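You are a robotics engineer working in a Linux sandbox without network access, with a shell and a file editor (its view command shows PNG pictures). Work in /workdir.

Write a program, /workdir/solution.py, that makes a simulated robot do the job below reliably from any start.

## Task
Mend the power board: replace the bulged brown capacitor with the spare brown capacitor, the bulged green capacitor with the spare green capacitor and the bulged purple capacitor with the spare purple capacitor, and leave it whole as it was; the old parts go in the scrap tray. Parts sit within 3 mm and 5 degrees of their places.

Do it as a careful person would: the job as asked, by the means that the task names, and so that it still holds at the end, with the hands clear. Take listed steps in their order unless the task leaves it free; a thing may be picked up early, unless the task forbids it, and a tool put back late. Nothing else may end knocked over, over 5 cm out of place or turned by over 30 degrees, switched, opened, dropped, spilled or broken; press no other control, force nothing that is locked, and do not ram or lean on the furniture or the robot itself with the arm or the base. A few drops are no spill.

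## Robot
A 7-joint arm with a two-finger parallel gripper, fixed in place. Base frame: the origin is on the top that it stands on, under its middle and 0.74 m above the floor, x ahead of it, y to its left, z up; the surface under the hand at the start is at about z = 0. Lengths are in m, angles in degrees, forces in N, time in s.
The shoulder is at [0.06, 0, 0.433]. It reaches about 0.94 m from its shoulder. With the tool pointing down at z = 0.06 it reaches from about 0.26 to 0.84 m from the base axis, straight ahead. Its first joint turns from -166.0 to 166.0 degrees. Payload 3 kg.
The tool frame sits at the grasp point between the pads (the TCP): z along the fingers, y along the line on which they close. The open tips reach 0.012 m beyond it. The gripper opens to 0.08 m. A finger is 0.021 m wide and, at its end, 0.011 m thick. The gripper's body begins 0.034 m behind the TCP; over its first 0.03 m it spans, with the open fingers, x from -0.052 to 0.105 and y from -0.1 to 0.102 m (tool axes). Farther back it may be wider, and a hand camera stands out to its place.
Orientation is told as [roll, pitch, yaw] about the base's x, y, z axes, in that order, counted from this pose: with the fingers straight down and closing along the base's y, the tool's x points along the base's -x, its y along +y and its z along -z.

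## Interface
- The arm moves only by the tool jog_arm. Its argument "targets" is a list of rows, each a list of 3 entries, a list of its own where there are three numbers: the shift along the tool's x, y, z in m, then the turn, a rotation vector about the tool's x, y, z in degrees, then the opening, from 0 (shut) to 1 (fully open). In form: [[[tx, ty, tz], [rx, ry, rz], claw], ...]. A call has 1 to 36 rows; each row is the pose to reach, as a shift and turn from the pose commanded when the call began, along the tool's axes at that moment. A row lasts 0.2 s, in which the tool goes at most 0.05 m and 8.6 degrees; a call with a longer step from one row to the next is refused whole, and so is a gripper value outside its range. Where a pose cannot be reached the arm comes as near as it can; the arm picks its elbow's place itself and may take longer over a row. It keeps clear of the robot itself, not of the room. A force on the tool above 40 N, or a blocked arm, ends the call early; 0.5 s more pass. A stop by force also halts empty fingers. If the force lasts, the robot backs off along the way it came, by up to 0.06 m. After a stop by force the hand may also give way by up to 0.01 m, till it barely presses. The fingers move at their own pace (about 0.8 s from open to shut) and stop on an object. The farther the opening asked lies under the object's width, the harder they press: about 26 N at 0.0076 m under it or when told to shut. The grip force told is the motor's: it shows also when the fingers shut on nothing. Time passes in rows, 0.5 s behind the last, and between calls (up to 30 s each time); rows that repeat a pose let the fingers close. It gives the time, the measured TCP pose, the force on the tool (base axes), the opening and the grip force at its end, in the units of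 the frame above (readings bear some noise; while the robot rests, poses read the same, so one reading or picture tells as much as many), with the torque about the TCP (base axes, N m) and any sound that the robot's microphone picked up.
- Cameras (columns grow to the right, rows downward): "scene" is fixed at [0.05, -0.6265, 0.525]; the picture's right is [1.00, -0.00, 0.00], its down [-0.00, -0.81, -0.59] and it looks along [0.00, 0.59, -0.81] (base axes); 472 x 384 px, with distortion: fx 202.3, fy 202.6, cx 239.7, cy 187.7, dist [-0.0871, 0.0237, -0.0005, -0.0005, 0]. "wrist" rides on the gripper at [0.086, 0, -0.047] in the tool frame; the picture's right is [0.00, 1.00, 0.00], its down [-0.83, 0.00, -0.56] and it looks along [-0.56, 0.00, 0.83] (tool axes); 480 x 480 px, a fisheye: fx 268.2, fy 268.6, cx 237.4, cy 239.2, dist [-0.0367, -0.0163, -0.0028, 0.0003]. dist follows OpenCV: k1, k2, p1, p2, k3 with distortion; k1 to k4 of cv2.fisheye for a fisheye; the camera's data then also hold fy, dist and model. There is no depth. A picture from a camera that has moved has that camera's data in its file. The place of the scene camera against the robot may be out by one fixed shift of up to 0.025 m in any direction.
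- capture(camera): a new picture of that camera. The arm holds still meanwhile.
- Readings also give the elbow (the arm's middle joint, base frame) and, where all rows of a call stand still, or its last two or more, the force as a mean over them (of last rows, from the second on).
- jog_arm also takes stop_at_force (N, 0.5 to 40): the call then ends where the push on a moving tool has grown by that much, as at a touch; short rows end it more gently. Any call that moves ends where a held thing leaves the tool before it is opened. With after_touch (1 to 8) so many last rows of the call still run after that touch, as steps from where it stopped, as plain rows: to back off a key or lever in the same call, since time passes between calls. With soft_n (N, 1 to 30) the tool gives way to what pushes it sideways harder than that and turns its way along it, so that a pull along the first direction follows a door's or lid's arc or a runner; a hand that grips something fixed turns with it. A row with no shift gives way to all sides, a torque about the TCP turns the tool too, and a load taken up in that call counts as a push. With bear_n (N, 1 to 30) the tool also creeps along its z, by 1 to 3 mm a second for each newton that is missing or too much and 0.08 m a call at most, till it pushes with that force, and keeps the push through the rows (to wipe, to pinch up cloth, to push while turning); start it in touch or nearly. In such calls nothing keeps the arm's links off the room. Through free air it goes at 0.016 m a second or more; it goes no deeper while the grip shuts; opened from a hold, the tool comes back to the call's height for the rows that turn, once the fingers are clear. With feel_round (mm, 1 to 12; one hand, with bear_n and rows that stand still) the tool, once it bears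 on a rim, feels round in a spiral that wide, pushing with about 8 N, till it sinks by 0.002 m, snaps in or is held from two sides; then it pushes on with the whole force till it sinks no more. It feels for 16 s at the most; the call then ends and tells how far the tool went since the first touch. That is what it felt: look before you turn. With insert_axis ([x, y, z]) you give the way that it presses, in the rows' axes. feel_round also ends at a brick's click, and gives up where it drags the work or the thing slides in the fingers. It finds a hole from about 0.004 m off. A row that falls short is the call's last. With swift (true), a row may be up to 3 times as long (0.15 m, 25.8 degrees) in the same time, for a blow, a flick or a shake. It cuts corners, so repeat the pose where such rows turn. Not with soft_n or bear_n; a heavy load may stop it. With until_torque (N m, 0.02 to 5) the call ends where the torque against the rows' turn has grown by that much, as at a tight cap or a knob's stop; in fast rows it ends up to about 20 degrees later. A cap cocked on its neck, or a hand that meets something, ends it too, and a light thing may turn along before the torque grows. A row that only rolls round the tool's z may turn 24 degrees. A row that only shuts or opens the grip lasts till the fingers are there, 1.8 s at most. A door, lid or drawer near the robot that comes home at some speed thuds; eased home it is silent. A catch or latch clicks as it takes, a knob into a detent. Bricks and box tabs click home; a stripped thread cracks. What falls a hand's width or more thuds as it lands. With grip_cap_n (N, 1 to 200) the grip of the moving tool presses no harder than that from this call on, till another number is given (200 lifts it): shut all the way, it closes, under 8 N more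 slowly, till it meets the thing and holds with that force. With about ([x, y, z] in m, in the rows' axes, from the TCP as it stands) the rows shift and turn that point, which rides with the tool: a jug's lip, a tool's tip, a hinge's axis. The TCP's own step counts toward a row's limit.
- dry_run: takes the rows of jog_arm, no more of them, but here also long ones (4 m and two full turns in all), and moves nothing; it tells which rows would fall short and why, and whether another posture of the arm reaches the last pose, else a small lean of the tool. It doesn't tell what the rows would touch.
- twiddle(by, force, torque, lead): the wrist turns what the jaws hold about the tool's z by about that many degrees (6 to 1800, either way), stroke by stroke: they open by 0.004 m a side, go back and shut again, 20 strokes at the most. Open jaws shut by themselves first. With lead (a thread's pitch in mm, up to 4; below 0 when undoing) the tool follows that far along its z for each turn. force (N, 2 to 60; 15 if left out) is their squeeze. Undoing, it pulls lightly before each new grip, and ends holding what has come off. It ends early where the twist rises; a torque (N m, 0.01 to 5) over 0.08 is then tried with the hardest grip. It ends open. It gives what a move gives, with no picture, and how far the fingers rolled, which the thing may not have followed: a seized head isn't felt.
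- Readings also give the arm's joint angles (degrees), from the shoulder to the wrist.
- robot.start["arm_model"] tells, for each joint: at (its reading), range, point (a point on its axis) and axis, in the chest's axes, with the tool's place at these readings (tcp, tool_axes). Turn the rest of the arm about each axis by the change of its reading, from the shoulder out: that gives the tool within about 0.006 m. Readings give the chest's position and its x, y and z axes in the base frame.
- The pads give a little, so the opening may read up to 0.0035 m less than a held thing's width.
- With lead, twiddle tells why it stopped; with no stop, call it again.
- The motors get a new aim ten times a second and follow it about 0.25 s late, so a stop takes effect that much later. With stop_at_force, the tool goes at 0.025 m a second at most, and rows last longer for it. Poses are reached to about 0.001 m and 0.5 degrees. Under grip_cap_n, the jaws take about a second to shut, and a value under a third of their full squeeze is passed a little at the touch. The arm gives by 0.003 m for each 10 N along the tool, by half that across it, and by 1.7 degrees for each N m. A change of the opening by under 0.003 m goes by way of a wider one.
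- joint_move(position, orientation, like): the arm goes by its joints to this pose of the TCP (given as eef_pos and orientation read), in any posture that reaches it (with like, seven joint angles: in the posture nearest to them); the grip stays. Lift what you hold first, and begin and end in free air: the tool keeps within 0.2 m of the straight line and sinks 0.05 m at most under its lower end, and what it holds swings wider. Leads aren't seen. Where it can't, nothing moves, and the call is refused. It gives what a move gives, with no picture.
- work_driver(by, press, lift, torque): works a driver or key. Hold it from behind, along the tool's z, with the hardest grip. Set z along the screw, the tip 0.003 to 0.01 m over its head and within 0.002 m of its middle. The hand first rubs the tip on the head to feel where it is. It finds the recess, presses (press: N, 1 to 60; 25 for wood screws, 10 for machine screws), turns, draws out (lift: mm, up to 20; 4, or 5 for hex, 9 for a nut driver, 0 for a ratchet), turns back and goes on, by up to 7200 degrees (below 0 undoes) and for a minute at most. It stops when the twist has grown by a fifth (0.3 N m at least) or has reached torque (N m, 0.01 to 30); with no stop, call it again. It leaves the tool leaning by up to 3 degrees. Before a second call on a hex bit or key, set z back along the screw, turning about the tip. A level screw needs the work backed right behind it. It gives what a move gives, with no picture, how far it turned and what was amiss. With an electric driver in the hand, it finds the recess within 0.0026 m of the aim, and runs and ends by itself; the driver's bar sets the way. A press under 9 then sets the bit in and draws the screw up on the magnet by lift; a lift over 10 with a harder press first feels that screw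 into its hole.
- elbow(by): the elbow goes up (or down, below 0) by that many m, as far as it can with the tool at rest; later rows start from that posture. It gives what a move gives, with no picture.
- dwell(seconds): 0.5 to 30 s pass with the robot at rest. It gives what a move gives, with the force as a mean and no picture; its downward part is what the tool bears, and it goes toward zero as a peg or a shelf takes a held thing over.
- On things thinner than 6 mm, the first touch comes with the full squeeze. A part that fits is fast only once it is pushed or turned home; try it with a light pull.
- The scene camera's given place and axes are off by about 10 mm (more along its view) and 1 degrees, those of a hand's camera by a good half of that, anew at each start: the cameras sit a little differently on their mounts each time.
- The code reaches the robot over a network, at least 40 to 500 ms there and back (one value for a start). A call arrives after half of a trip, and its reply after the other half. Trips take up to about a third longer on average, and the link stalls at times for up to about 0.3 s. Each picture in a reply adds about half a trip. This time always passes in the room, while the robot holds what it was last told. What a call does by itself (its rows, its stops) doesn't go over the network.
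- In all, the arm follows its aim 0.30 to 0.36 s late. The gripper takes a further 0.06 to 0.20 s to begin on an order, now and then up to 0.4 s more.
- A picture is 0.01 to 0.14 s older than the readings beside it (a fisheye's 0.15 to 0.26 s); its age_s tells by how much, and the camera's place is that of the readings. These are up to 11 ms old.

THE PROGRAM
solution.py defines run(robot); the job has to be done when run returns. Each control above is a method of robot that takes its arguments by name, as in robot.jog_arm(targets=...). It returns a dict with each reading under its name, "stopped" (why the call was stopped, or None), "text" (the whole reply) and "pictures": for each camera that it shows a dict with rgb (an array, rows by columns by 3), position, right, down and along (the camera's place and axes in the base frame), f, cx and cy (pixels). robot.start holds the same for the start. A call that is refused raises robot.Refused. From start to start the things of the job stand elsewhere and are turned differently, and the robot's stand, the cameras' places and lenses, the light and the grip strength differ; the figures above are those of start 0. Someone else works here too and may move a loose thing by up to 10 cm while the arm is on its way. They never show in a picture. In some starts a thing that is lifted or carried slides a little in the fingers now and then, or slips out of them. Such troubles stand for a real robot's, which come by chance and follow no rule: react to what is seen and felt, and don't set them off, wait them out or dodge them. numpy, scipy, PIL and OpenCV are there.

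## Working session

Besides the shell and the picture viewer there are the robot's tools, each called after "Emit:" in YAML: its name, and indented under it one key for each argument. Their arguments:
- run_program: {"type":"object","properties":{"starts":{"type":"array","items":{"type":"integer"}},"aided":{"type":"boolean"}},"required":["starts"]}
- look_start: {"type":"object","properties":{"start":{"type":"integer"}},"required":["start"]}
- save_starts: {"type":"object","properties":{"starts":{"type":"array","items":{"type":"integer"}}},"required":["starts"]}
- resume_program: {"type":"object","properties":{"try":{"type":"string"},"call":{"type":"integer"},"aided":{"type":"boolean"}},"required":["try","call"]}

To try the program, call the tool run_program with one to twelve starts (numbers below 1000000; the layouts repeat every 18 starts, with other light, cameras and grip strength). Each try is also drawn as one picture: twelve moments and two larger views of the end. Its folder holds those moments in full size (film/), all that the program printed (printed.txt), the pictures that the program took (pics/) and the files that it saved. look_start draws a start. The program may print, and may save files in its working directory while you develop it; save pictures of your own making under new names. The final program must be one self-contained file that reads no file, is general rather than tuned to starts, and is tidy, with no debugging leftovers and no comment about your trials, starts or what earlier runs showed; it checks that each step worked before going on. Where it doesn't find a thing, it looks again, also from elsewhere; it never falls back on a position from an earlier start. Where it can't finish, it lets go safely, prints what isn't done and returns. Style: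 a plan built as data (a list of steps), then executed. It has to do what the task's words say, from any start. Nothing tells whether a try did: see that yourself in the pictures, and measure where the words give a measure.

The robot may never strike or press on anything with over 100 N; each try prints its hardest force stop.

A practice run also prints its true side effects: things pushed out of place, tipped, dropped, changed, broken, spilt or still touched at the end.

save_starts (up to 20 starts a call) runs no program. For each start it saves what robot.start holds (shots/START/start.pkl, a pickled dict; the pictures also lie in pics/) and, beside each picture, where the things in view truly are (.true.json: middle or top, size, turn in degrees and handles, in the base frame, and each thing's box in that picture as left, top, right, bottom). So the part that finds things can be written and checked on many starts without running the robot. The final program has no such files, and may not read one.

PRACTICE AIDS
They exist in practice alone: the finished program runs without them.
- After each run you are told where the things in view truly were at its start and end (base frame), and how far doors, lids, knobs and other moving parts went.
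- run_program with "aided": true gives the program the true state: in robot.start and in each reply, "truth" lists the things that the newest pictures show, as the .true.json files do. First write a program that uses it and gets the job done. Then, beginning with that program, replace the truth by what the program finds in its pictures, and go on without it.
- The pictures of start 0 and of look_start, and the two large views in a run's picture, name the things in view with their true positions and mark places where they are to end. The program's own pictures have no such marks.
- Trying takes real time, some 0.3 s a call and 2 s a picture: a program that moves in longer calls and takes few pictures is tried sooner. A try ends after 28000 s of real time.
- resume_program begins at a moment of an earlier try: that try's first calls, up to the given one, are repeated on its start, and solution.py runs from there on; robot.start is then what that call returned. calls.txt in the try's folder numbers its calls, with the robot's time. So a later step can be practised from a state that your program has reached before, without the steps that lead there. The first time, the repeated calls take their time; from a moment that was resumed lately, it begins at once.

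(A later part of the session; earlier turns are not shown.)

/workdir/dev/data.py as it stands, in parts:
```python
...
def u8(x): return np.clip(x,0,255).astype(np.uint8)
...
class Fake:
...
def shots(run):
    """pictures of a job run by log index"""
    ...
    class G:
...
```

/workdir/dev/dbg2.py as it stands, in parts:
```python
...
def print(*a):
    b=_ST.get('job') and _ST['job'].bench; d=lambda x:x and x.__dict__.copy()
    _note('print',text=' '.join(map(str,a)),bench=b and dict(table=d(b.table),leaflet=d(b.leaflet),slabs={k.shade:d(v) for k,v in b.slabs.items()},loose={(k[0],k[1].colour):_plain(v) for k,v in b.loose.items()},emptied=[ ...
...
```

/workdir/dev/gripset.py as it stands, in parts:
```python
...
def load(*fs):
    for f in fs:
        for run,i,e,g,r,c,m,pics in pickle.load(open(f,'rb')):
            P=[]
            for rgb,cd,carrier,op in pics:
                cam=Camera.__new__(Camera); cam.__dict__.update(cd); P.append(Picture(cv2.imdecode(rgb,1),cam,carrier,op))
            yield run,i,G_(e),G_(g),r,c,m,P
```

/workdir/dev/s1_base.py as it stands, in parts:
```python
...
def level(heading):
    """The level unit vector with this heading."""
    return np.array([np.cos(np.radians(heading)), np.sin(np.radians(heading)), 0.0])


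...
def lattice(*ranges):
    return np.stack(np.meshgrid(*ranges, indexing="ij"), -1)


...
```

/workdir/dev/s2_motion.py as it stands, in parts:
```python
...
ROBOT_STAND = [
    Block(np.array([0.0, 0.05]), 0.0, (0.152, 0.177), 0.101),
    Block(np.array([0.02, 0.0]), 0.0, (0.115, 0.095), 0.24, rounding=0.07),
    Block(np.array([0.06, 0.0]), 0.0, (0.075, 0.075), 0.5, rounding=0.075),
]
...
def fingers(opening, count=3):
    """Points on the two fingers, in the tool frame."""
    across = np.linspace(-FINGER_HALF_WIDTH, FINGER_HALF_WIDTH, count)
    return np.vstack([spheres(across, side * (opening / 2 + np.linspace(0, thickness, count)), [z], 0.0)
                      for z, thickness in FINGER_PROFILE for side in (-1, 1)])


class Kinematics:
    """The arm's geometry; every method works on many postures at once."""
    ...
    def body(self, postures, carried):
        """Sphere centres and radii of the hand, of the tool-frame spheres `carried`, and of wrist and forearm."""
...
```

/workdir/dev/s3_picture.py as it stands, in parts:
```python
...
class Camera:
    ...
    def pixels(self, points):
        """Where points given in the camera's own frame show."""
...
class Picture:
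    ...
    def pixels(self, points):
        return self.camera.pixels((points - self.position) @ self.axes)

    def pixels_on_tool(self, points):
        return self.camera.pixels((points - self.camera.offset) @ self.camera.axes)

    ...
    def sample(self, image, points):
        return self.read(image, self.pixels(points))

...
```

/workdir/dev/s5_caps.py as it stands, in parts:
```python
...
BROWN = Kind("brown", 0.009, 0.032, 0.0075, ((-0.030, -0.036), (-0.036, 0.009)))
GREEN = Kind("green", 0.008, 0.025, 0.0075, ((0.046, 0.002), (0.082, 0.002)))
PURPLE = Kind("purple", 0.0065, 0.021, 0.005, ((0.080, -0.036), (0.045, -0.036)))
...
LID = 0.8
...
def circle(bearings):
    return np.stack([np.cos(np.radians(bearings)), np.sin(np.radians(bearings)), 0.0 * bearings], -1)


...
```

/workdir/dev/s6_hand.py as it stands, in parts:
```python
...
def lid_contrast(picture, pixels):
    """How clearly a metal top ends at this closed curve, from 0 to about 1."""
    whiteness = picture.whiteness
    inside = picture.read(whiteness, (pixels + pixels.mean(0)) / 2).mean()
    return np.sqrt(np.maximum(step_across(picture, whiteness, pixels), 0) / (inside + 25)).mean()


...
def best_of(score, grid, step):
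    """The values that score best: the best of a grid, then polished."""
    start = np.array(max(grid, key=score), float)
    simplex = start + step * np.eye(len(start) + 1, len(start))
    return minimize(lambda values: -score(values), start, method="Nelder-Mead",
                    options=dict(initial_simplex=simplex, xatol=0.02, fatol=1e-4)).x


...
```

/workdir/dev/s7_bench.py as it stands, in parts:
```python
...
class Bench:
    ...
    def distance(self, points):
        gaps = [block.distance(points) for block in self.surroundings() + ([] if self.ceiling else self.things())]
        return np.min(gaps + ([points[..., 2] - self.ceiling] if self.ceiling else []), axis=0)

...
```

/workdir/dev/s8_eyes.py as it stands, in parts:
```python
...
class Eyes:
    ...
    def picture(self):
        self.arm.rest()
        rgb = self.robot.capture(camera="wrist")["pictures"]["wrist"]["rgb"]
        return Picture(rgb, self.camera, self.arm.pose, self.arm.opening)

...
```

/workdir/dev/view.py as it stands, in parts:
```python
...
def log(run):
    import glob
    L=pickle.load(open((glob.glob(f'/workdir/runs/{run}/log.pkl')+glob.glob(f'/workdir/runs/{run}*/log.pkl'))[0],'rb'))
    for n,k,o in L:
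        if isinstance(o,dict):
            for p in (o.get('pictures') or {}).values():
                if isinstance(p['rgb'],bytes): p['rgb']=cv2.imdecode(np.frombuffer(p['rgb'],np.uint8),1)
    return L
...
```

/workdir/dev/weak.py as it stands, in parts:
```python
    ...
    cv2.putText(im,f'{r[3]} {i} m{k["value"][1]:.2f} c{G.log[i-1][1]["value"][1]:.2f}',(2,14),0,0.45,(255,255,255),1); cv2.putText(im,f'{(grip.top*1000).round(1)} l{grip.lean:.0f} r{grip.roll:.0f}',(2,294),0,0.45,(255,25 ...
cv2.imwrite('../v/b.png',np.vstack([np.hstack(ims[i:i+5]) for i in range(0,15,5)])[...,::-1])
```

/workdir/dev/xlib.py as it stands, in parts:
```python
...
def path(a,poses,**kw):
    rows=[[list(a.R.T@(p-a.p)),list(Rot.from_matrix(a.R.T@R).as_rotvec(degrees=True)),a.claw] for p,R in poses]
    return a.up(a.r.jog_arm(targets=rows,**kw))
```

```bash
cd /workdir/dev; python chk.py 049; python tr.py 049_start2013/ 225 420 | grep -v "fit_rim\|top_tint\|track \|dry:" | cut -c1-200 | head -90
```

```text
049_start2012 OK  122:spare pur moved 42
049_start2013 ['spare green', 'old green', 'spare purple', 'old purple'] 
049_start2014 OK  339:spare gre slid [-0.  1.  2.]
049_start2015 OK  433:spare gre moved 86
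049_start2016 OK 
049_start2017 OK 
049_start30011 OK  126:spare gre moved 74
049_start41234 OK  151:bulged br slid [ 0. -0.  2.]
049_start52345 OK 
049_start63457 OK 
049_start74568 OK {'spares tray': 15}
049_start85679 OK  96:spare bro moved 60 279:spare bro slid [-3. -0.  3.]
225   c137 t174 joint  [ 459.1 -181.6   66.9] [66 42 -4] F [ 0.3  0.3 -1. ] op29.8  
226   c138 t176 joint  [ 479.1 -194.3   76.8] [ -44   90 -135] F [-0.2 -0.1 -0.5] op29.8  
227   c139 t178 joint  [ 468.5 -190.3   47.4] [110  90  20] F [0.1 0.4 0.1] op29.8  
230   capture
231     fit_can (can(brown [ 468.1 -175.6    8.6] -90) 0.642)
232   c143 t180 jog_a  [ 468.1 -188.2   32. ] [ 57  90 -33] F [-0.2 -0.1 -0.6] op29.8  
233   c144 t183 jog_a {'stop_at_force': 3.0} [ 468.7 -188.3   11.6] [  4  90 -86] F [-0.1  0.1  0.9] op29.8  stopped in row 9: the force on the tool changed by as much as was aske
235   c146 t185 jog_a  [ 467.  -188.5   12.4] [ 20  90 -70] F [-0.4 -0.1 -1.2] op29.8  
236   c147 t186 jog_a  [ 468.  -189.3   12.3] [ 52  90 -38] F [ 0.3 -0.4  0.6] op16.7  
237   c148 t188 jog_a  [ 467.5 -190.3   51.5] [ 13  90 -77] F [-0.6 -0.3  1.2] op16.7  
239   capture
240     locate_grip (grip([-3.   0.  -3.7] l0.2 r82.6) 0.637)
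241     find_roll (grip([-3.   0.  -3.7] l0.2 r83.0) 0.866)
242 == turn_spare_for_socket (brown)
244 == seat_spare (brown)
245 == plug (board ((-0.03 -0.036)) (180))
247   c153 t192 joint  [ 532.7 -218.1  205.3] [  9  90 -81] F [0.  0.7 0.1] op16.7  
248   c154 t194 joint  [ 447.8 -223.9  165. ] [-36  32 -83] F [-0.4  0.9 -0.4] op16.7  
249   c155 t196 joint  [ 513.3 -206.9  232.9] [-36  -7 -31] F [ 0.1  0.2 -0.2] op16.7  
250   c156 t199 joint  [538.1 -99.2 266.2] [-25 -27  12] F [-0.5  0.2  0.7] op16.7  
251 joint_move REFUSED it found no way there; nothing moved
252   c157 t200 joint  [447.6 -36.  261.8] [-11 -23  27] F [ 0.3 -0.5 -0.2] op16.7  
253   c158 t202 joint  [312.9 -27.9 268.2] [  5 -10  40] F [-0.2 -0.5  0.7] op16.7  
254   c159 t205 joint  [269.6 -79.6 103.3] [ 0  0 58] F [ 0.7  0.2 -0.4] op16.7  
257   capture
260     locate_grip (grip([-3.   0.  -3.7] l-0.2 r83.0) 0.668)
261     find_roll (grip([-3.   0.  -3.7] l-0.2 r82.8) 0.857)
262   c163 t209 jog_a {'stop_at_force': 6.0} [268.9 -79.8  79.8] [ 0  0 58] F [ 0.1 -0.1  0.3] op16.7  
264   capture
265     locate_grip (grip([-3.   0.  -3.7] l-0.5 r82.8) 0.676)
266     find_roll (grip([-3.   0.  -3.7] l-0.5 r82.7) 0.864)
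269     find_holes ([271.  -76.7  29.8] 0.803)
270 == push_in (([269.4 -79.3  58.1] (3, 3)) board)
271   c166 t213 jog_a {'stop_at_force': 4.0} [269.1 -79.1  67. ] [ 0  0 58] F [ 0.6  0.3 -0.3] op16.7  
272   c167 t214 jog_a {'stop_at_force': 3.0} [270.1 -79.5  62.5] [ 0  1 58] F [-0.7  0.9 -2.3] op16.7  stopped in row 4: the force on the tool changed by as much as was aske
273   c168 t217 jog_a {'bear_n': 10, 'feel_round': 3} [269.8 -79.5  58.3] [ 0  0 58] F [-1.4  0.9  0.4] op16.7 snap stopped in row 3: it sank and bears again, or is held from two sides; 
274   c169 t218 jog_a  [269.8 -79.4  58.3] [ 0  0 58] F [0.5 0.3 0.6] op22.9  
275   c170 t220 jog_a  [270.1 -80.8 103.7] [ 0  0 58] F [ 1.  -0.3 -0.2] op22.9  
277   capture
280     lid_at (0.00075 0.598)
283   c174 t225 joint  [292.9 -88.5 158.8] [ 0  1 58] F [ 0.5 -0.5  0.3] op22.9  
284   c175 t227 joint  [290.2 -73.  153.7] [ -1   3 120] F [-0.3  0.3  1.3] op22.9  
285   c176 t230 joint  [289.9 -64.5 154. ] [   5    5 -176] F [ 0.  -0.4  0.6] op22.9  
286   c177 t232 joint  [290.4 -63.5 158.3] [  12   -5 -114] F [ 1.   0.2 -0.3] op22.9  
287   c178 t235 joint  [289.2 -70.9 164.4] [  0 -20 -50] F [-0.1 -0.8  0.8] op22.9  
288 joint_move REFUSED it found no way there; nothing moved
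289 joint_move REFUSED it found no way there; nothing moved
290 joint_move REFUSED it found no way there; nothing moved
291   c179 t236 joint  [289.3 -70.9 164.5] [  0 -20 -50] F [-0.5  0.8 -0.2] op22.9  the arm was blocked (arm near the robot's body); the commanded pose is
293   c181 t238 joint  [289.3 -70.9 164.5] [  0 -20 -50] F [-1.5  0.5 -0.6] op22.9  
294 >>> the arm was stopped on its way
295 == recover ()
297 == take_spare (brown)
298 == pick_up ((spare brown))
323   c207 t246 jog_a  [288.8 -71.8 164.5] [  0 -20 -50] F [ 0.2  1.  -0.1] op25.9  
328   c212 t263 jog_a  [288.8 -71.8 164.5] [  0 -20 -50] F [-0.7  0.4 -0.1] op25.9  
333   c217 t279 jog_a  [289.3 -70.9 164.3] [  0 -20 -50] F [ 0.  -0.3  0. ] op23.0  
338   c222 t297 jog_a  [289.3 -70.9 164.3] [  0 -20 -50] F [ 0.4 -0.6 -0.2] op23.0  
342   c226 t312 jog_a  [289.3 -70.9 164.3] [  0 -20 -50] F [ 0.5 -0.1  0.3] op20.7  
346   c230 t329 jog_a  [289.3 -70.9 164.3] [  0 -20 -50] F [ 0.9 -0.6 -0.3] op20.7  
350 >>> the spare brown capacitor cannot be got at
351 == recover ()
353 == take_spare (brown)
354 == pick_up ((spare brown))
355 == inspect ((spare brown) [270.7 -76.9  45.8])
363 == survey (0)
373 == inspect ((spare brown) [313.2 -57.   29.8])
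381 == inspect ((spare brown) [603.7  63.6  28. ])
389 == survey (0.08)
399 == inspect ((spare brown) [313.2 -57.   29.8])
407 == inspect ((spare brown) [603.7  63.6  28. ])
415 >>> the spare brown capacitor is not to be seen
416 == recover ()
418 == put_down ()
419   c289 t535 jog_a  [289.3 -70.9 164.3] [  0 -20 -50] F [-0.1 -0.3  0.2] op20.7  
420 >>> Not done: seat the spare brown capacitor; put the bulged green capacitor in the scrap tray; seat the spare green capacitor; put the bulged purple capacitor in the scrap tray; seat the spare pu
```

View /workdir/runs/049_start2013/film.png

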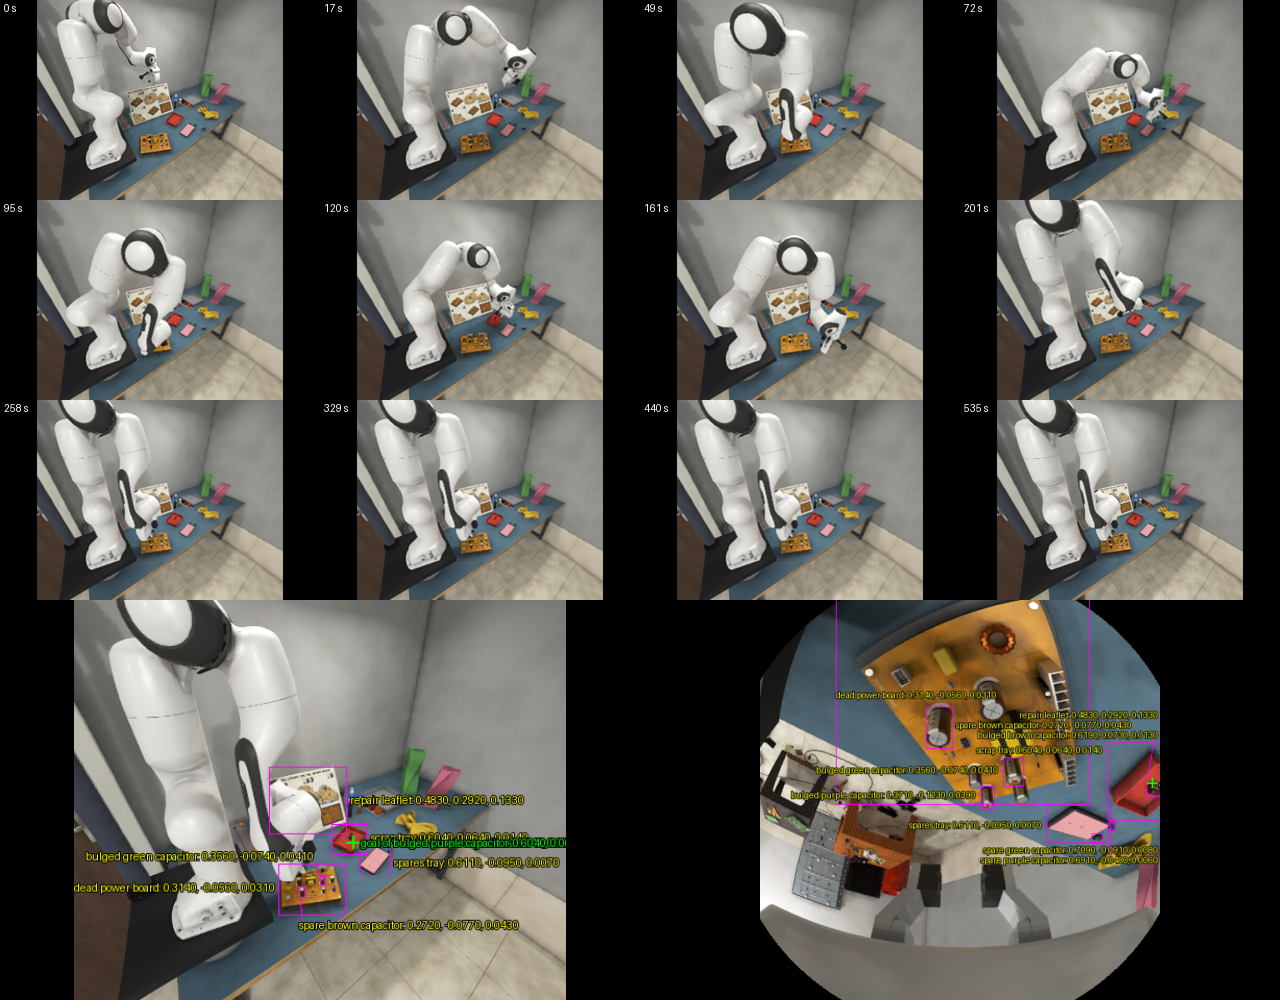

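```bash
cd /workdir/dev; cat > t.py <<'E'
from data import *
L=log('049_start2013/')
for i in range(275,295):
    n,k,o=L[i]
    if n=='joint_move': print(i,(np.array(k['position'])*1000).round(),np.round(k['orientation']),np.round(k['like']).astype(int),o if isinstance(o,str) else (np.round(o['joint angles']).astype(int),o['stopped']))
    elif n=='dry_run': print(i,o['text'][:300])
    elif n=='jog_arm': print(i,'jog',(np.array(o['eef_pos'])*1000).round(),np.round(o['joint angles']).astype(int))
for i in range(296,345):
    n,k,o=L[i]
    if n=='dry_run': print(i,o['text'][:250]); break
# collect
rows=[]
for f in sorted(glob.glob('../runs/04[1-9]_start*/log.pkl')):
    L=pickle.load(open(f,'rb')); q=np.array(L[0][2]['joint angles'])
    for i,(n,k,o) in enumerate(L):
        if n=='joint_move':
            rows.append((f.split('/')[2],i,q,np.array(k['like']),None if isinstance(o,str) else np.array(o['joint angles']),o if isinstance(o,str) else o['stopped']))
        if isinstance(o,dict) and 'joint angles' in o: q=np.array(o['joint angles'])
pickle.dump(rows,open('../v/jm.pkl','wb'))
import collections; print(len(rows),collections.Counter(str(r[5])[:70] for r in rows))
E
python t.py
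```

```text
275 jog [270. -81. 104.] [ -36   22   -1  158 -133    0   38]
282 would fall short: row 1 (row 1: the arm would meet the robot's body; short by 0.007 m and 45.0 degrees; another posture of the arm reaches the last pose)
283 [293. -88. 158.] [ 0.  1. 58.] [  13   18  -46  156 -133  -17   45] (array([  14,   18,  -46,  156, -134,  -17,   46]), None)
284 [290. -73. 154.] [ -1.   3. 120.] [   4   13  -35  160 -133  -10  -17] (array([   3,   13,  -33,  159, -137,  -10,  -12]), None)
285 [290. -64. 154.] [   5.    5. -176.] [  -5    9  -24  163 -133   -3  -78] (array([  -4,    9,  -25,  163, -134,   -3,  -77]), None)
286 [290. -63. 158.] [  12.   -5. -114.] [ -13    4  -13  167 -133    4 -140] (array([  -9,    4,  -18,  167, -134,    4, -139]), None)
287 [289. -71. 165.] [ -0. -20. -50.] [ -22   -1   -3  170 -133   12 -202] (array([  -5,   -1,  -21,  170, -133,   12, -203]), None)
288 [280. -78. 167.] [ -2. -21. -50.] [ -14   -3  -13  173 -129   13 -209] REFUSED it found no way there; nothing moved
289 [285. -75. 166.] [ -1. -20. -50.] [  -9   -2  -17  172 -131   12 -206] REFUSED it found no way there; nothing moved
290 [287. -73. 165.] [ -1. -20. -50.] [  -7   -1  -19  171 -132   12 -205] REFUSED it found no way there; nothing moved
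291 [287. -80. 167.] [ -2. -21. -51.] [ -14   -2  -13  172 -128   13 -209] (array([  -5,   -1,  -21,  170, -133,   12, -203]), "the arm was blocked (arm near the robot's body); the commanded pose is now the measured one")
293 [289. -72. 165.] [ -0. -20. -50.] [  -5   -1  -21  170 -133   12 -203] (array([  -5,   -1,  -21,  170, -133,   12, -203]), None)
299 every row is in reach
12018 Counter({'None': 11636, 'REFUSED it found no way there; nothing moved': 380, 'the held thing left the tool; the commanded pose is now the measured o': 1, "the arm was blocked (arm near the robot's body); the commanded pose is": 1})
```

```bash
cd /workdir/dev; cat > t.py <<'E'
from data import *
rows=pickle.load(open('../v/jm.pkl','rb')); K=Kinematics(log('049_start2013/')[0][2])
Q=np.array([r[3] for r in rows]); Q0=np.array([r[2] for r in rows]); ref=np.array([r[4] is None for r in rows])
c,rad=K.body(Q,fingers(0.03)); G=np.array([(b.distance(c[:,:-3])-rad[:-3]).min(1) for b in ROBOT_STAND]).T
print('j4'); 
for a in range(150,176,2):
    m=(Q[:,3]>=a)&(Q[:,3]<a+2); print(a,m.sum(),ref[m].sum(),len({rows[i][0] for i in np.flatnonzero(m&~ref)}),end=' | ')
for j in range(3):
    print('\nblock',j)
    for a in np.arange(-0.01,0.06,0.005):
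        m=(G[:,j]>=a)&(G[:,j]<a+0.005); print(int(round(a*1000)),m.sum(),ref[m].sum(),end=' | ')
far=(G.min(1)>0.03)&(Q[:,3]<164); print('\nfar',far.sum(),ref[far].sum())
for i in np.flatnonzero(far&ref)[::4]: print(rows[i][0][:3],rows[i][0][9:],rows[i][1],Q0[i].round().astype(int),Q[i].round().astype(int))
E
python t.py
```

```text
j4
150 520 2 91 | 152 655 3 93 | 154 827 26 94 | 156 792 4 94 | 158 726 59 94 | 160 493 83 89 | 162 323 46 83 | 164 177 23 68 | 166 105 16 53 | 168 43 13 22 | 170 28 10 15 | 172 1 1 0 | 174 0 0 0 | 
block 0
-10 0 0 | -5 0 0 | 0 0 0 | 5 4 0 | 10 32 27 | 15 15 0 | 20 55 6 | 25 70 0 | 30 114 3 | 35 203 79 | 40 130 9 | 45 209 26 | 50 140 18 | 55 129 11 | 
block 1
-10 0 0 | -5 0 0 | 0 1 0 | 5 8 6 | 10 4 0 | 15 15 10 | 20 146 107 | 25 116 43 | 30 111 29 | 35 105 3 | 40 118 13 | 45 143 0 | 50 136 4 | 55 162 1 | 
block 2
-10 0 0 | -5 0 0 | 0 1 0 | 5 2 0 | 10 1 1 | 15 10 3 | 20 131 102 | 25 78 27 | 30 92 32 | 35 100 14 | 40 133 13 | 45 140 10 | 50 166 13 | 55 216 29 | 
far 11264 150
041 18 686 [ -81   30  -27  119  -72    7 -172] [ -69   22  -59  142 -142  -32 -159]
041 20 370 [  11   25  -24  144 -143  -16 -178] [   8   26  -10  140  -74    0 -172]
041 24 116 [  34   22  -27  160 -111   -9   -9] [  56   20  -49  163 -101  -15  -18]
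041 25 63 [ 39  17 -33 159 -61  20  17] [  80   32  -73  162 -119  -17   32]
041 25 68 [ 56  23 -50 160 -92   3  25] [ 72  33 -65 161 -98 -11  28]
041 25 72 [ 56  23 -50 160 -92   3  25] [ 64  28 -57 160 -95  -5  27]
041 30 214 [ -50  -13    1  137 -100   10   92] [ -44  -18    5  148 -164  -33  119]
042 101 291 [ -19   26   33  146  113   15 -132] [ -12   18   44  155  134  -17 -182]
042 29 460 [  25   28  -27  140 -139  -19 -151] [  20   31  -14  133  -69    1 -113]
042 31 112 [  52   21  -36  161 -111  -12  -42] [  64   20  -48  163 -102  -15  -50]
042 31 507 [  44   22  -16  116  -67   21 -130] [  48   14  -35  130 -115   -7 -137]
042 35 573 [-58  23 -14 132 -51  10 -47] [ -46   34  -56  141 -122  -33  -15]
043 1 288 [ 29   1   3 117 -98  10  72] [  30   -7   -4  131 -131  -12   88]
043 5 259 [  0  27  27 142 139 -18 -64] [  9  29  14 135  70   1 -67]
043 7 488 [-18  26  32 146 129 -17 -78] [ -5  27  14 141  67  -1 -15]
044 13 245 [  46    7  -28  123 -109   -2   10] [  61   -5  -55  140 -164  -33   60]
044 13 621 [  46   32  -16  130  -98   -9 -136] [  47   32   -7  129  -51    6 -109]
044 2 512 [-26  27  34 146 129 -18 -76] [ -3  27  12 141  72  -1 -62]
046 1011 503 [ -42   33  -18  135 -142  -16 -184] [ -50   33   -5  137  -85   -3 -171]
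046 1014 120 [  40   20  -33  161 -110  -10   -9] [ 23  23 -10 143 -49  10 -48]
046 1017 271 [  -2   27   28  141  138  -19 -111] [  18   27    6  140   82   -1 -123]
047 1020 202 [-52  16  -4 125 -52  12 -56] [ -45    7  -19  137 -109  -10    4]
047 1021 153 [  50   19  -32  157 -125  -12  -25] [ 49  26 -16 141 -62   6 -57]
047 1025 579 [ -57   32  -18  139 -139  -14 -167] [ -51   36   -8  127  -70    4 -128]
047 1031 321 [ -1  27  28 142 138 -19 -62] [ 10  29  14 135  69   1 -65]
047 1033 376 [ -8  22  -7 150 -70   4 -89] [  -2   16  -16  161 -134   -6  -22]
047 1037 538 [  26   30  -29  138 -136  -20 -153] [  23   31  -15  133  -68    0 -158]
048 2000 292 [   4   16  -31  164 -122   -8   19] [  29   16  -54  163 -121  -15   21]
048 2001 620 [ -63   33   18  135  143  -16 -100] [ -47   32    5  137   83   -3 -126]
048 2004 263 [-28  34  21 141  87  37 -33] [ -7  18  43 154 133 -17 -68]
048 2008 217 [-31  25   8 145  50   4 -32] [-43  30  19 146 116 -10 -53]
048 2010 210 [ -46    7  -18  138 -104  -10   -1] [ -35   -2  -38  149 -164  -33   63]
048 2011 151 [  14   21    0  159 -122    0  -34] [  61   19  -47  164 -100  -14  -53]
049 2012 254 [-22 -10   9 138 -98  11  51] [ -11  -15   -2  150 -164  -33   73]
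049 2015 308 [-48  27  -1 142  82   8  69] [-66  18  23 158 133  -9  35]
049 30011 160 [  31   15  -23  161 -130   -8   12] [ 23  25 -10 141 -66   9 -29]
049 63457 595 [   8   27  -22  140 -144  -18 -169] [  -2   27   -5  142  -85   -2 -162]
049 74568 267 [ -44  -18    5  148 -162  -33  117] [ -55   22    1  158 -137    1   61]
```

```bash
cd /workdir/dev; cat > t.py <<'E'
from data import *
import collections
C=collections.defaultdict(list)
for f in sorted(glob.glob('../runs/04[1-9]_start*/log.pkl')):
    L=pickle.load(open(f,'rb')); step=None; prev=None
    for i,(n,k,o) in enumerate(L):
        if n=='note' and k['tag']=='enter': step=k['name']
        if n=='note' and k.get('name')=='lid_at' and step=='push_in': step='stripe'
        if isinstance(o,dict) and 'joint angles' in o and n in('jog_arm','dwell'): C[step,n].append((o['joint angles'][3],f.split('/')[2],i))
for k,v in C.items():
    v.sort(reverse=True); a=np.array([x[0] for x in v]); 
    if a.max()>163: print(k,len(v),(a>164).sum(),(a>166).sum(),(a>168).sum(),v[:2])
E
python t.py; for r in 2014; do python tr.py 049_start$r/ -q | grep -v "fit_rim\|top_tint\|track \|dry:" | grep -B10 -A10 "does not show in" | cut -c1-200; done;  python tr.py 049_start74568/ -q | grep -v "fit_rim\|top_tint\|dry:" | grep -A50 "take_spare (green" | cut -c1-200 | head -70
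```

```text
('calibrate_camera', 'dwell') 437 54 37 20 [(171.4, '043_start0', 26), (171.3, '044_start0', 26)]
('inspect', 'dwell') 1431 1 1 0 [(166.1, '044_start14', 681), (162.9, '044_start14', 700)]
('take_out_old', 'jog_arm') 1556 11 9 4 [(169.9, '041_start21', 287), (169.5, '046_start1011', 292)]
('pick_up', 'jog_arm') 2095 6 6 6 [(170.4, '049_start2013', 346), (170.4, '049_start2013', 342)]
('plug', 'dwell') 846 0 0 0 [(163.6, '044_start2', 240), (160.9, '043_start7', 444)]
('plug', 'jog_arm') 435 0 0 0 [(163.6, '044_start2', 241), (163.6, '044_start2', 239)]
('stripe', 'dwell') 284 12 10 5 [(170.4, '049_start2013', 292), (169.9, '041_start21', 282)]
('recover', 'dwell') 120 7 3 3 [(170.4, '049_start2013', 417), (170.4, '049_start2013', 352)]
('recover', 'jog_arm') 81 0 0 0 [(163.8, '043_start2', 305), (162.5, '043_start2', 503)]
('put_down', 'jog_arm') 17 3 3 2 [(170.4, '049_start2013', 419), (170.3, '043_start2', 505)]
('check_board', 'dwell') 243 20 7 1 [(169.1, '041_start22', 654), (167.5, '043_start4', 764)]
('find_again', 'dwell') 3 0 0 0 [(163.9, '041_start25', 50), (132.1, '049_start74568', 475)]
625     find_roll (grip([-5.3  0.4 -3.8] l-0.7 r-99.6) 0.873)
629     locate_grip (grip([-5.3  0.4 -3.8] l-0.7 r-99.6) 0.609)
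630     find_roll (grip([-5.3  0.4 -3.8] l-0.7 r-99.9) 0.881)
633     find_holes ([516.5  24.1  13. ] 0.66)
634 == push_in (([517.2  29.4  30.3] (3, 3)) foam)
639 == pick_up ((spare purple))
652     fit_can (can(purple [516.6  24.3  23.5] U) 0.543)
659     locate_grip (grip([-0.  -0.  -0.5] l-10.9 r-44.9) 0.114)
660     find_roll (grip([-0.  -0.  -0.5] l-10.9 r-56.4) 0.697)
661 == put_down ()
671 >>> the sound top of the spare purple capacitor does not show in the fingers
672 == recover ()
675 == take_spare (purple)
676 == pick_up ((spare purple))
677 == inspect ((spare purple) [380.  -76.   12.3])
686     fit_can (can(purple [380.1 -82.7   7. ] 91) 0.591)
694     fit_can (can(purple [380.3 -84.3   7. ] -90) 0.698)
699 == stand_spare_up (purple)
700 == lay_at_edge ()
706     track_edge [0.  1.5 0. ]
711 == take_by_top ((spare purple))
355 == take_spare (green)
356 == pick_up ((spare green))
357 == find_stripe ((spare green))
373     fit_can (can(green [ 381.8 -327.2   26. ] U) 0.612)
374     stripe_of [334.2 942.5   0. ]
388     fit_can (can(green [ 381.5 -327.1   26. ] U) 0.69)
392 == lever_out (([ 389.5 -334.8   36.7] (3, 3)))
398     track (False block([ 393.5 -391.5] 135.9))
403 == find_again (foam)
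409     find_slab block([ 392.9 -388.5] 136.6)
410 >>> the spare green capacitor does not come out of the foam
411 == recover ()
413 == take_spare (green)
414 == pick_up ((spare green))
415 == inspect ((spare green) [ 381.5 -327.1   35.5])
424     fit_can (can(green [ 382.5 -326.3   27.5] U) 0.774)
426 == find_stripe ((spare green))
442     fit_can (can(green [ 382.2 -326.4   27.9] U) 0.632)
443     stripe_of [328.5 944.5   0. ]
457     fit_can (can(green [ 382.1 -326.6   27.9] U) 0.774)
461 == lever_out (([ 391.7 -335.7   38.1] (3, 3)))
467     track (False block([ 392.9 -388.5] 136.6))
472 == find_again (foam)
478     find_slab block([ 392.4 -389.1] 135.7)
479 >>> the spare green capacitor does not come out of the foam
480 == recover ()
482 == take_spare (green)
483 == pick_up ((spare green))
484 == inspect ((spare green) [ 382.1 -326.6   37.4])
493     fit_can (can(green [ 383.8 -325.5   27.9] U) 0.788)
495 == find_stripe ((spare green))
512     fit_can (can(green [ 383.2 -326.    28.8] U) 0.631)
513     stripe_of [395.2 918.6   0. ]
527     fit_can (can(green [ 383.3 -326.2   28.8] U) 0.78)
531 == lever_out (([ 393.1 -335.7   38.9] (3, 3)))
537     track (True block([ 391.7 -389. ] 136.2))
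539 == stand_spare_up (green)
542     locate_grip (grip([ 0.3  0.2 -2.5] l3.5 r159.0) 0.581)
543     find_roll (grip([ 0.3  0.2 -2.5] l3.5 r156.1) 0.859)
544 == turn_spare_for_socket (green)
546 == seat_spare (green)
547 == plug (board ((0.046 0.002)) (180))
556     track (True block([ 275.9 -156.2] 283.9))
557     locate_grip (grip([ 0.3  0.2 -2.4] l5.3 r156.1) 0.482)
558     find_roll (grip([ 0.3  0.2 -2.4] l5.3 r155.2) 0.865)
562     locate_grip (grip([ 0.3  0.2 -2.5] l4.0 r155.2) 0.525)
563     find_roll (grip([ 0.3  0.2 -2.5] l4.0 r155.9) 0.852)
565     track (True block([ 275.9 -156.3] 283.9))
566     find_holes ([ 288.5 -200.1   29.8] 0.852)
567 == push_in (([ 288.8 -199.7   52.3] (3, 3)) board)
570   c386 t558 jog_a {'bear_n': 10, 'feel_round': 3} [ 288.7 -199.6   53. ] [ 0 -4 80] F [-0.6 -1.3  0. ] op15.2 snap stopped in row 3: it sank and bears again, or is held from two sides; 
576     track (True block([ 275.8 -156.4] 283.9))
577     lid_at (0.00202 0.553)
587     stripe_of [ 805.8 -592.2    0. ]
593     stripe_of [552.2 833.7   0. ]
594     stripe_of [552.2 833.7   0. ]
595 >>> Done: seat the spare green capacitor
596 == take_out_old (purple)
604     track (True block([ 274.9 -156.6] 283.9))
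608   c413 t598 jog_a  [ 258.4 -243.6   60.7] [ 0  0 59] F [-0.1 -0.8  0.7] op12.2 pop 
613     track (True block([ 275.  -156.2] 283.9))
614     find_holes ([ 259.3 -242.2   29.8] 0.754)
615 == scrap_old (purple)
622     track (True block([ 515.3 -271.6] 148.4))
627 == inspect ((bulged purple) [ 491.8 -243.    27. ])
637     fit_can (can(purple [ 496.6 -232.7   10.8] 58) 0.857)
639 >>> Done: put the bulged purple capacitor in the scrap tray
640 == take_spare (purple)
641 == pick_up ((spare purple))
649     fit_can (can(purple [ 428.9 -355.6    7.5] 80) 0.667)
```

```bash
cd /workdir/dev; cat > t.py <<'E'
from data import *
KK=dict(brown=BROWN,green=GREEN,purple=PURPLE)
out=[]
for f in sorted(glob.glob('../runs/04[1-9]_start*/log.pkl')):
    run=f.split('/')[2]+'/'; L=log(run); step=None; cur=None
    for i,(n,k,o) in enumerate(L):
        if n!='note': continue
        if k['tag']=='enter': step=k['name']
        if k.get('name')=='lid_at' and step=='push_in': step='stripe'
        if k.get('name')=='stripe_of' and step=='stripe': cur=(i,k)
        if k['tag']=='print' and cur:
            b=k['bench']['slabs']['board']; j,kk=cur; out.append((float(kk['value']@level(b['heading']+180)),run,j,kk['args'][1]['kind'],[p[1] for p in kk['args'][0]],kk['args'][1]['centre'],b['heading'])); cur=None
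out.sort(key=lambda x:x[0]); pickle.dump(out,open('../v/pol.pkl','wb')); print(len(out),[(round(o[0],2),o[1][:3]+o[1][9:],o[3],len(o[4])) for o in out[:14]])
import collections; print(collections.Counter((o[3],len(o[4])) for o in out))
ims=[]
def crop(p,x,y,txt):
    im=np.pad(u8(p.rgb),((60,60),(60,60),(0,0)))[y:y+120,x:x+120]; im=cv2.resize(im,(250,250),interpolation=cv2.INTER_CUBIC); cv2.putText(im,txt,(2,14),0,0.45,(255,255,255),1); return im
for o in out[:6]:
    G=shots(o[1])
    for j in (o[4]*2)[:2]:
        p=G[j]; ims.append(crop(p,*p.pixels(o[5]).astype(int),f'{o[1][:3]}{o[1][9:]} {j} {o[0]:.2f}'))
G=shots('049_start2014/')
for j in [j for j in G.ids if 620<j<660][-6:]:
    p=G[j]; x,y=p.pixels_on_tool(np.array([0,0,0.004])).astype(int); ims.append(crop(p,x,y,f'2014 {j}'))
while len(ims)%6: ims.append(ims[0]*0)
cv2.imwrite('../v/b.png',np.vstack([np.hstack(ims[i:i+6]) for i in range(0,len(ims),6)])[...,::-1])
E
python t.py
```

```text
249 [(0.13, '0492015/', 'green', 2), (0.48, '0492015/', 'purple', 2), (0.53, '04225/', 'purple', 2), (0.54, '04974568/', 'purple', 2), (0.56, '0442/', 'purple', 2), (0.57, '04123/', 'purple', 2), (0.59, '04124/', 'purple', 2), (0.68, '04974568/', 'green', 2), (0.7, '04985679/', 'purple', 1), (0.71, '0431/', 'purple', 1), (0.75, '0471037/', 'purple', 2), (0.77, '04123/', 'green', 1), (0.78, '04120/', 'purple', 1), (0.8, '04930011/', 'purple', 2)]
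Counter({('brown', 1): 84, ('green', 1): 74, ('purple', 1): 57, ('purple', 2): 26, ('green', 2): 8})
```

View /workdir/v/b.png

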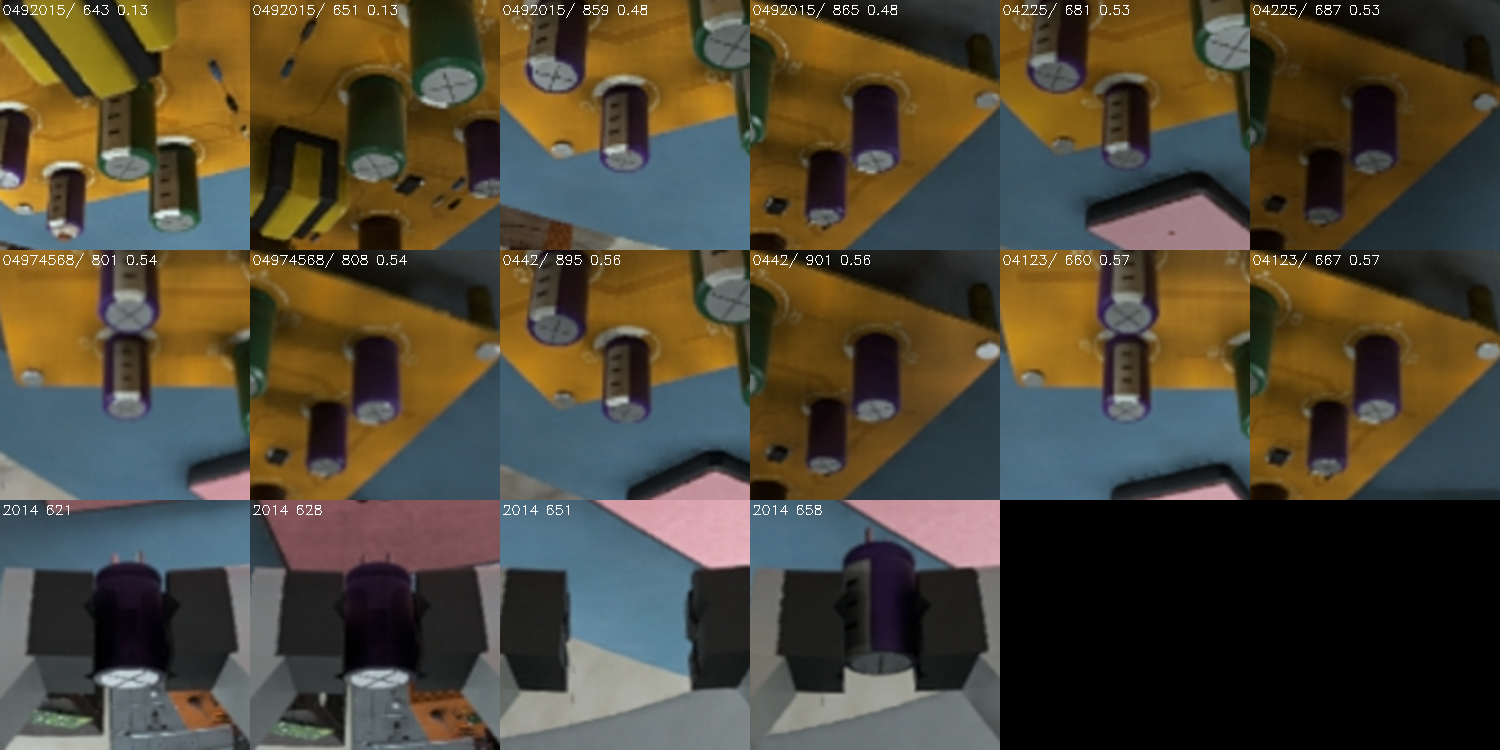

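```bash
cd /workdir/dev; cat > evp.py <<'E'
from data import *
from multiprocessing import Pool
import sys
KK=dict(brown=BROWN,green=GREEN,purple=PURPLE)
def centre(picture,kind,top):
    rim = circle(np.arange(0, 360, 10)) * kind.radius * LID
    def score(shift): return lid_contrast(picture, picture.pixels(top + np.append(shift, 0) / 1000 + rim))
    return top+np.append(best_of(score, lattice(*[np.arange(-6, 6.1, 1)] * 2).reshape(-1, 2), 0.5),0)/1000
def one(run):
    G=shots(run); L=G.log; out=[]; step=None; pend=[]
    for i,(n,k,o) in enumerate(L):
        if n!='note': continue
        if k['tag']=='enter': step=k['name']
        if k.get('name')=='lid_at' and k['value'][0]<0.0035 and k['value'][1]>0.3: pend.append((i,k,step))
        if k['tag']=='print' and pend:
            h=k['bench']['slabs']['board']['heading']+180
            for j,kk,st in pend:
                p=G[kk['args'][0][1]]; kind=KK[kk['args'][1]]; top=centre(p,kind,kk['args'][2])
                rings=np.array([0.3,0.5,0.85,0.9,0.95,1.0]); pts=top+circle(h+np.arange(0,360,5))*rings[:,None,None]*kind.radius
                x,y=p.pixels(top).astype(int)
                out.append((run,j,kind.colour,st,p.sample(p.smooth,pts),np.pad(u8(p.rgb),((40,40),(40,40),(0,0)))[y:y+80,x:x+80],p.pixels(top+level(h)*kind.radius)-[x,y]))
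            pend=[]
    return out
if __name__=='__main__':
    runs=sorted(os.path.basename(os.path.dirname(f))+'/' for a in sys.argv[1:] for f in glob.glob(f'../runs/{a}_start*/log.pkl'))
    R=sum(Pool(2).map(one,runs),[]); pickle.dump(R,open('../v/evp.pkl','wb')); print(len(R))
E
python evp.py 041 042 043 044 046 047 048 049
cat > t.py <<'E'
import pickle,numpy as np,cv2
np.set_printoptions(precision=2,suppress=True,linewidth=170)
R=pickle.load(open('../v/evp.pkl','rb'))
def arc(w,a,half): return np.roll(w,-(a//5)+half//5)[:2*half//5+1].mean()
def measure(r,rings,half,mode):
    w=r[4].min(-1); lid=w[:2].mean(); ring=w[rings].mean(0)
    if mode=='plain': return (arc(ring,0,half)-arc(ring,180,half))/(lid+10)
    if mode=='log': return np.log((arc(ring,0,half)+10)/(arc(ring,180,half)+10))
    c=lambda a:arc(ring,a,half)-(arc(ring,a+55,10)+arc(ring,a-55,10))/2
    return (c(0)-c(180))/(lid+10)
for mode in('plain','log','flank'):
  for rings in([2,3],[3],[2,3,4],[3,4]):
    print(mode,rings,end=' ')
    for st in('push_in','check_board'):
        for c in('brown','green','purple'):
            v=np.sort([measure(r,rings,20,mode) for r in R if r[2]==c and r[3]==st]); print(np.array([v[0],v[len(v)//20],np.median(v)]),end=' ')
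    print()
S=sorted([r for r in R if r[3]=='push_in'],key=lambda r:measure(r,[2,3,4],20,'plain'))[:12]; ims=[]
for r in S:
    im=cv2.resize(r[5],(240,240),interpolation=cv2.INTER_CUBIC); cv2.circle(im,tuple(((r[6]+40.5)*3).astype(int)),3,(255,0,0),1); cv2.putText(im,f'{r[0]} {measure(r,[2,3,4],20,"plain"):.2f}',(2,14),0,0.45,(255,255,255),1); ims.append(im)
cv2.imwrite('../v/b.png',np.vstack([np.hstack(ims[i:i+6]) for i in range(0,12,6)])[...,::-1])
E
python t.py
```

```text
491
plain [2, 3] [-0.03  0.17  0.53] [-0.14 -0.08  0.04] [-0.18 -0.05  0.14] [0.32 0.35 0.43] [0.14 0.18 0.32] [0.04 0.12 0.24] 
plain [3] [-0.03  0.13  0.52] [-0.18 -0.12 -0.01] [-0.22 -0.09  0.11] [0.31 0.34 0.43] [0.14 0.2  0.33] [0.03 0.13 0.25] 
plain [2, 3, 4] [-0.03  0.12  0.49] [-0.16 -0.1  -0.01] [-0.2  -0.08  0.11] [0.3  0.32 0.4 ] [0.13 0.18 0.31] [0.03 0.12 0.24] 
plain [3, 4] [-0.04  0.05  0.46] [-0.19 -0.15 -0.05] [-0.23 -0.11  0.09] [0.28 0.31 0.39] [0.14 0.19 0.33] [0.03 0.12 0.24] 
log [2, 3] [-0.05  0.29  0.85] [-0.22 -0.14  0.07] [-0.25 -0.07  0.22] [0.49 0.54 0.71] [0.19 0.24 0.48] [0.05 0.18 0.33] 
log [3] [-0.07  0.26  0.99] [-0.34 -0.27 -0.02] [-0.36 -0.14  0.2 ] [0.56 0.62 0.82] [0.22 0.28 0.56] [0.05 0.2  0.36] 
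log [2, 3, 4] [-0.07  0.23  0.87] [-0.29 -0.21 -0.01] [-0.32 -0.13  0.19] [0.53 0.57 0.76] [0.2  0.26 0.53] [0.04 0.19 0.35] 
log [3, 4] [-0.09  0.13  0.98] [-0.47 -0.39 -0.12] [-0.44 -0.22  0.17] [0.59 0.63 0.84] [0.22 0.3  0.6 ] [0.04 0.2  0.38] 
flank [2, 3] [0.17 0.29 0.63] [0.09 0.13 0.23] [-0.09  0.11  0.26] [0.43 0.45 0.53] [0.27 0.3  0.39] [0.22 0.29 0.39] 
flank [3] [0.13 0.2  0.58] [0.01 0.07 0.17] [-0.16  0.03  0.21] [0.37 0.39 0.47] [0.26 0.29 0.4 ] [0.22 0.28 0.38] 
flank [2, 3, 4] [0.13 0.2  0.56] [0.06 0.1  0.19] [-0.11  0.04  0.21] [0.37 0.38 0.46] [0.26 0.28 0.38] [0.21 0.27 0.38] 
flank [3, 4] [0.05 0.1  0.49] [0.   0.04 0.14] [-0.15 -0.02  0.17] [0.29 0.32 0.4 ] [0.25 0.27 0.38] [0.21 0.26 0.36] 
```

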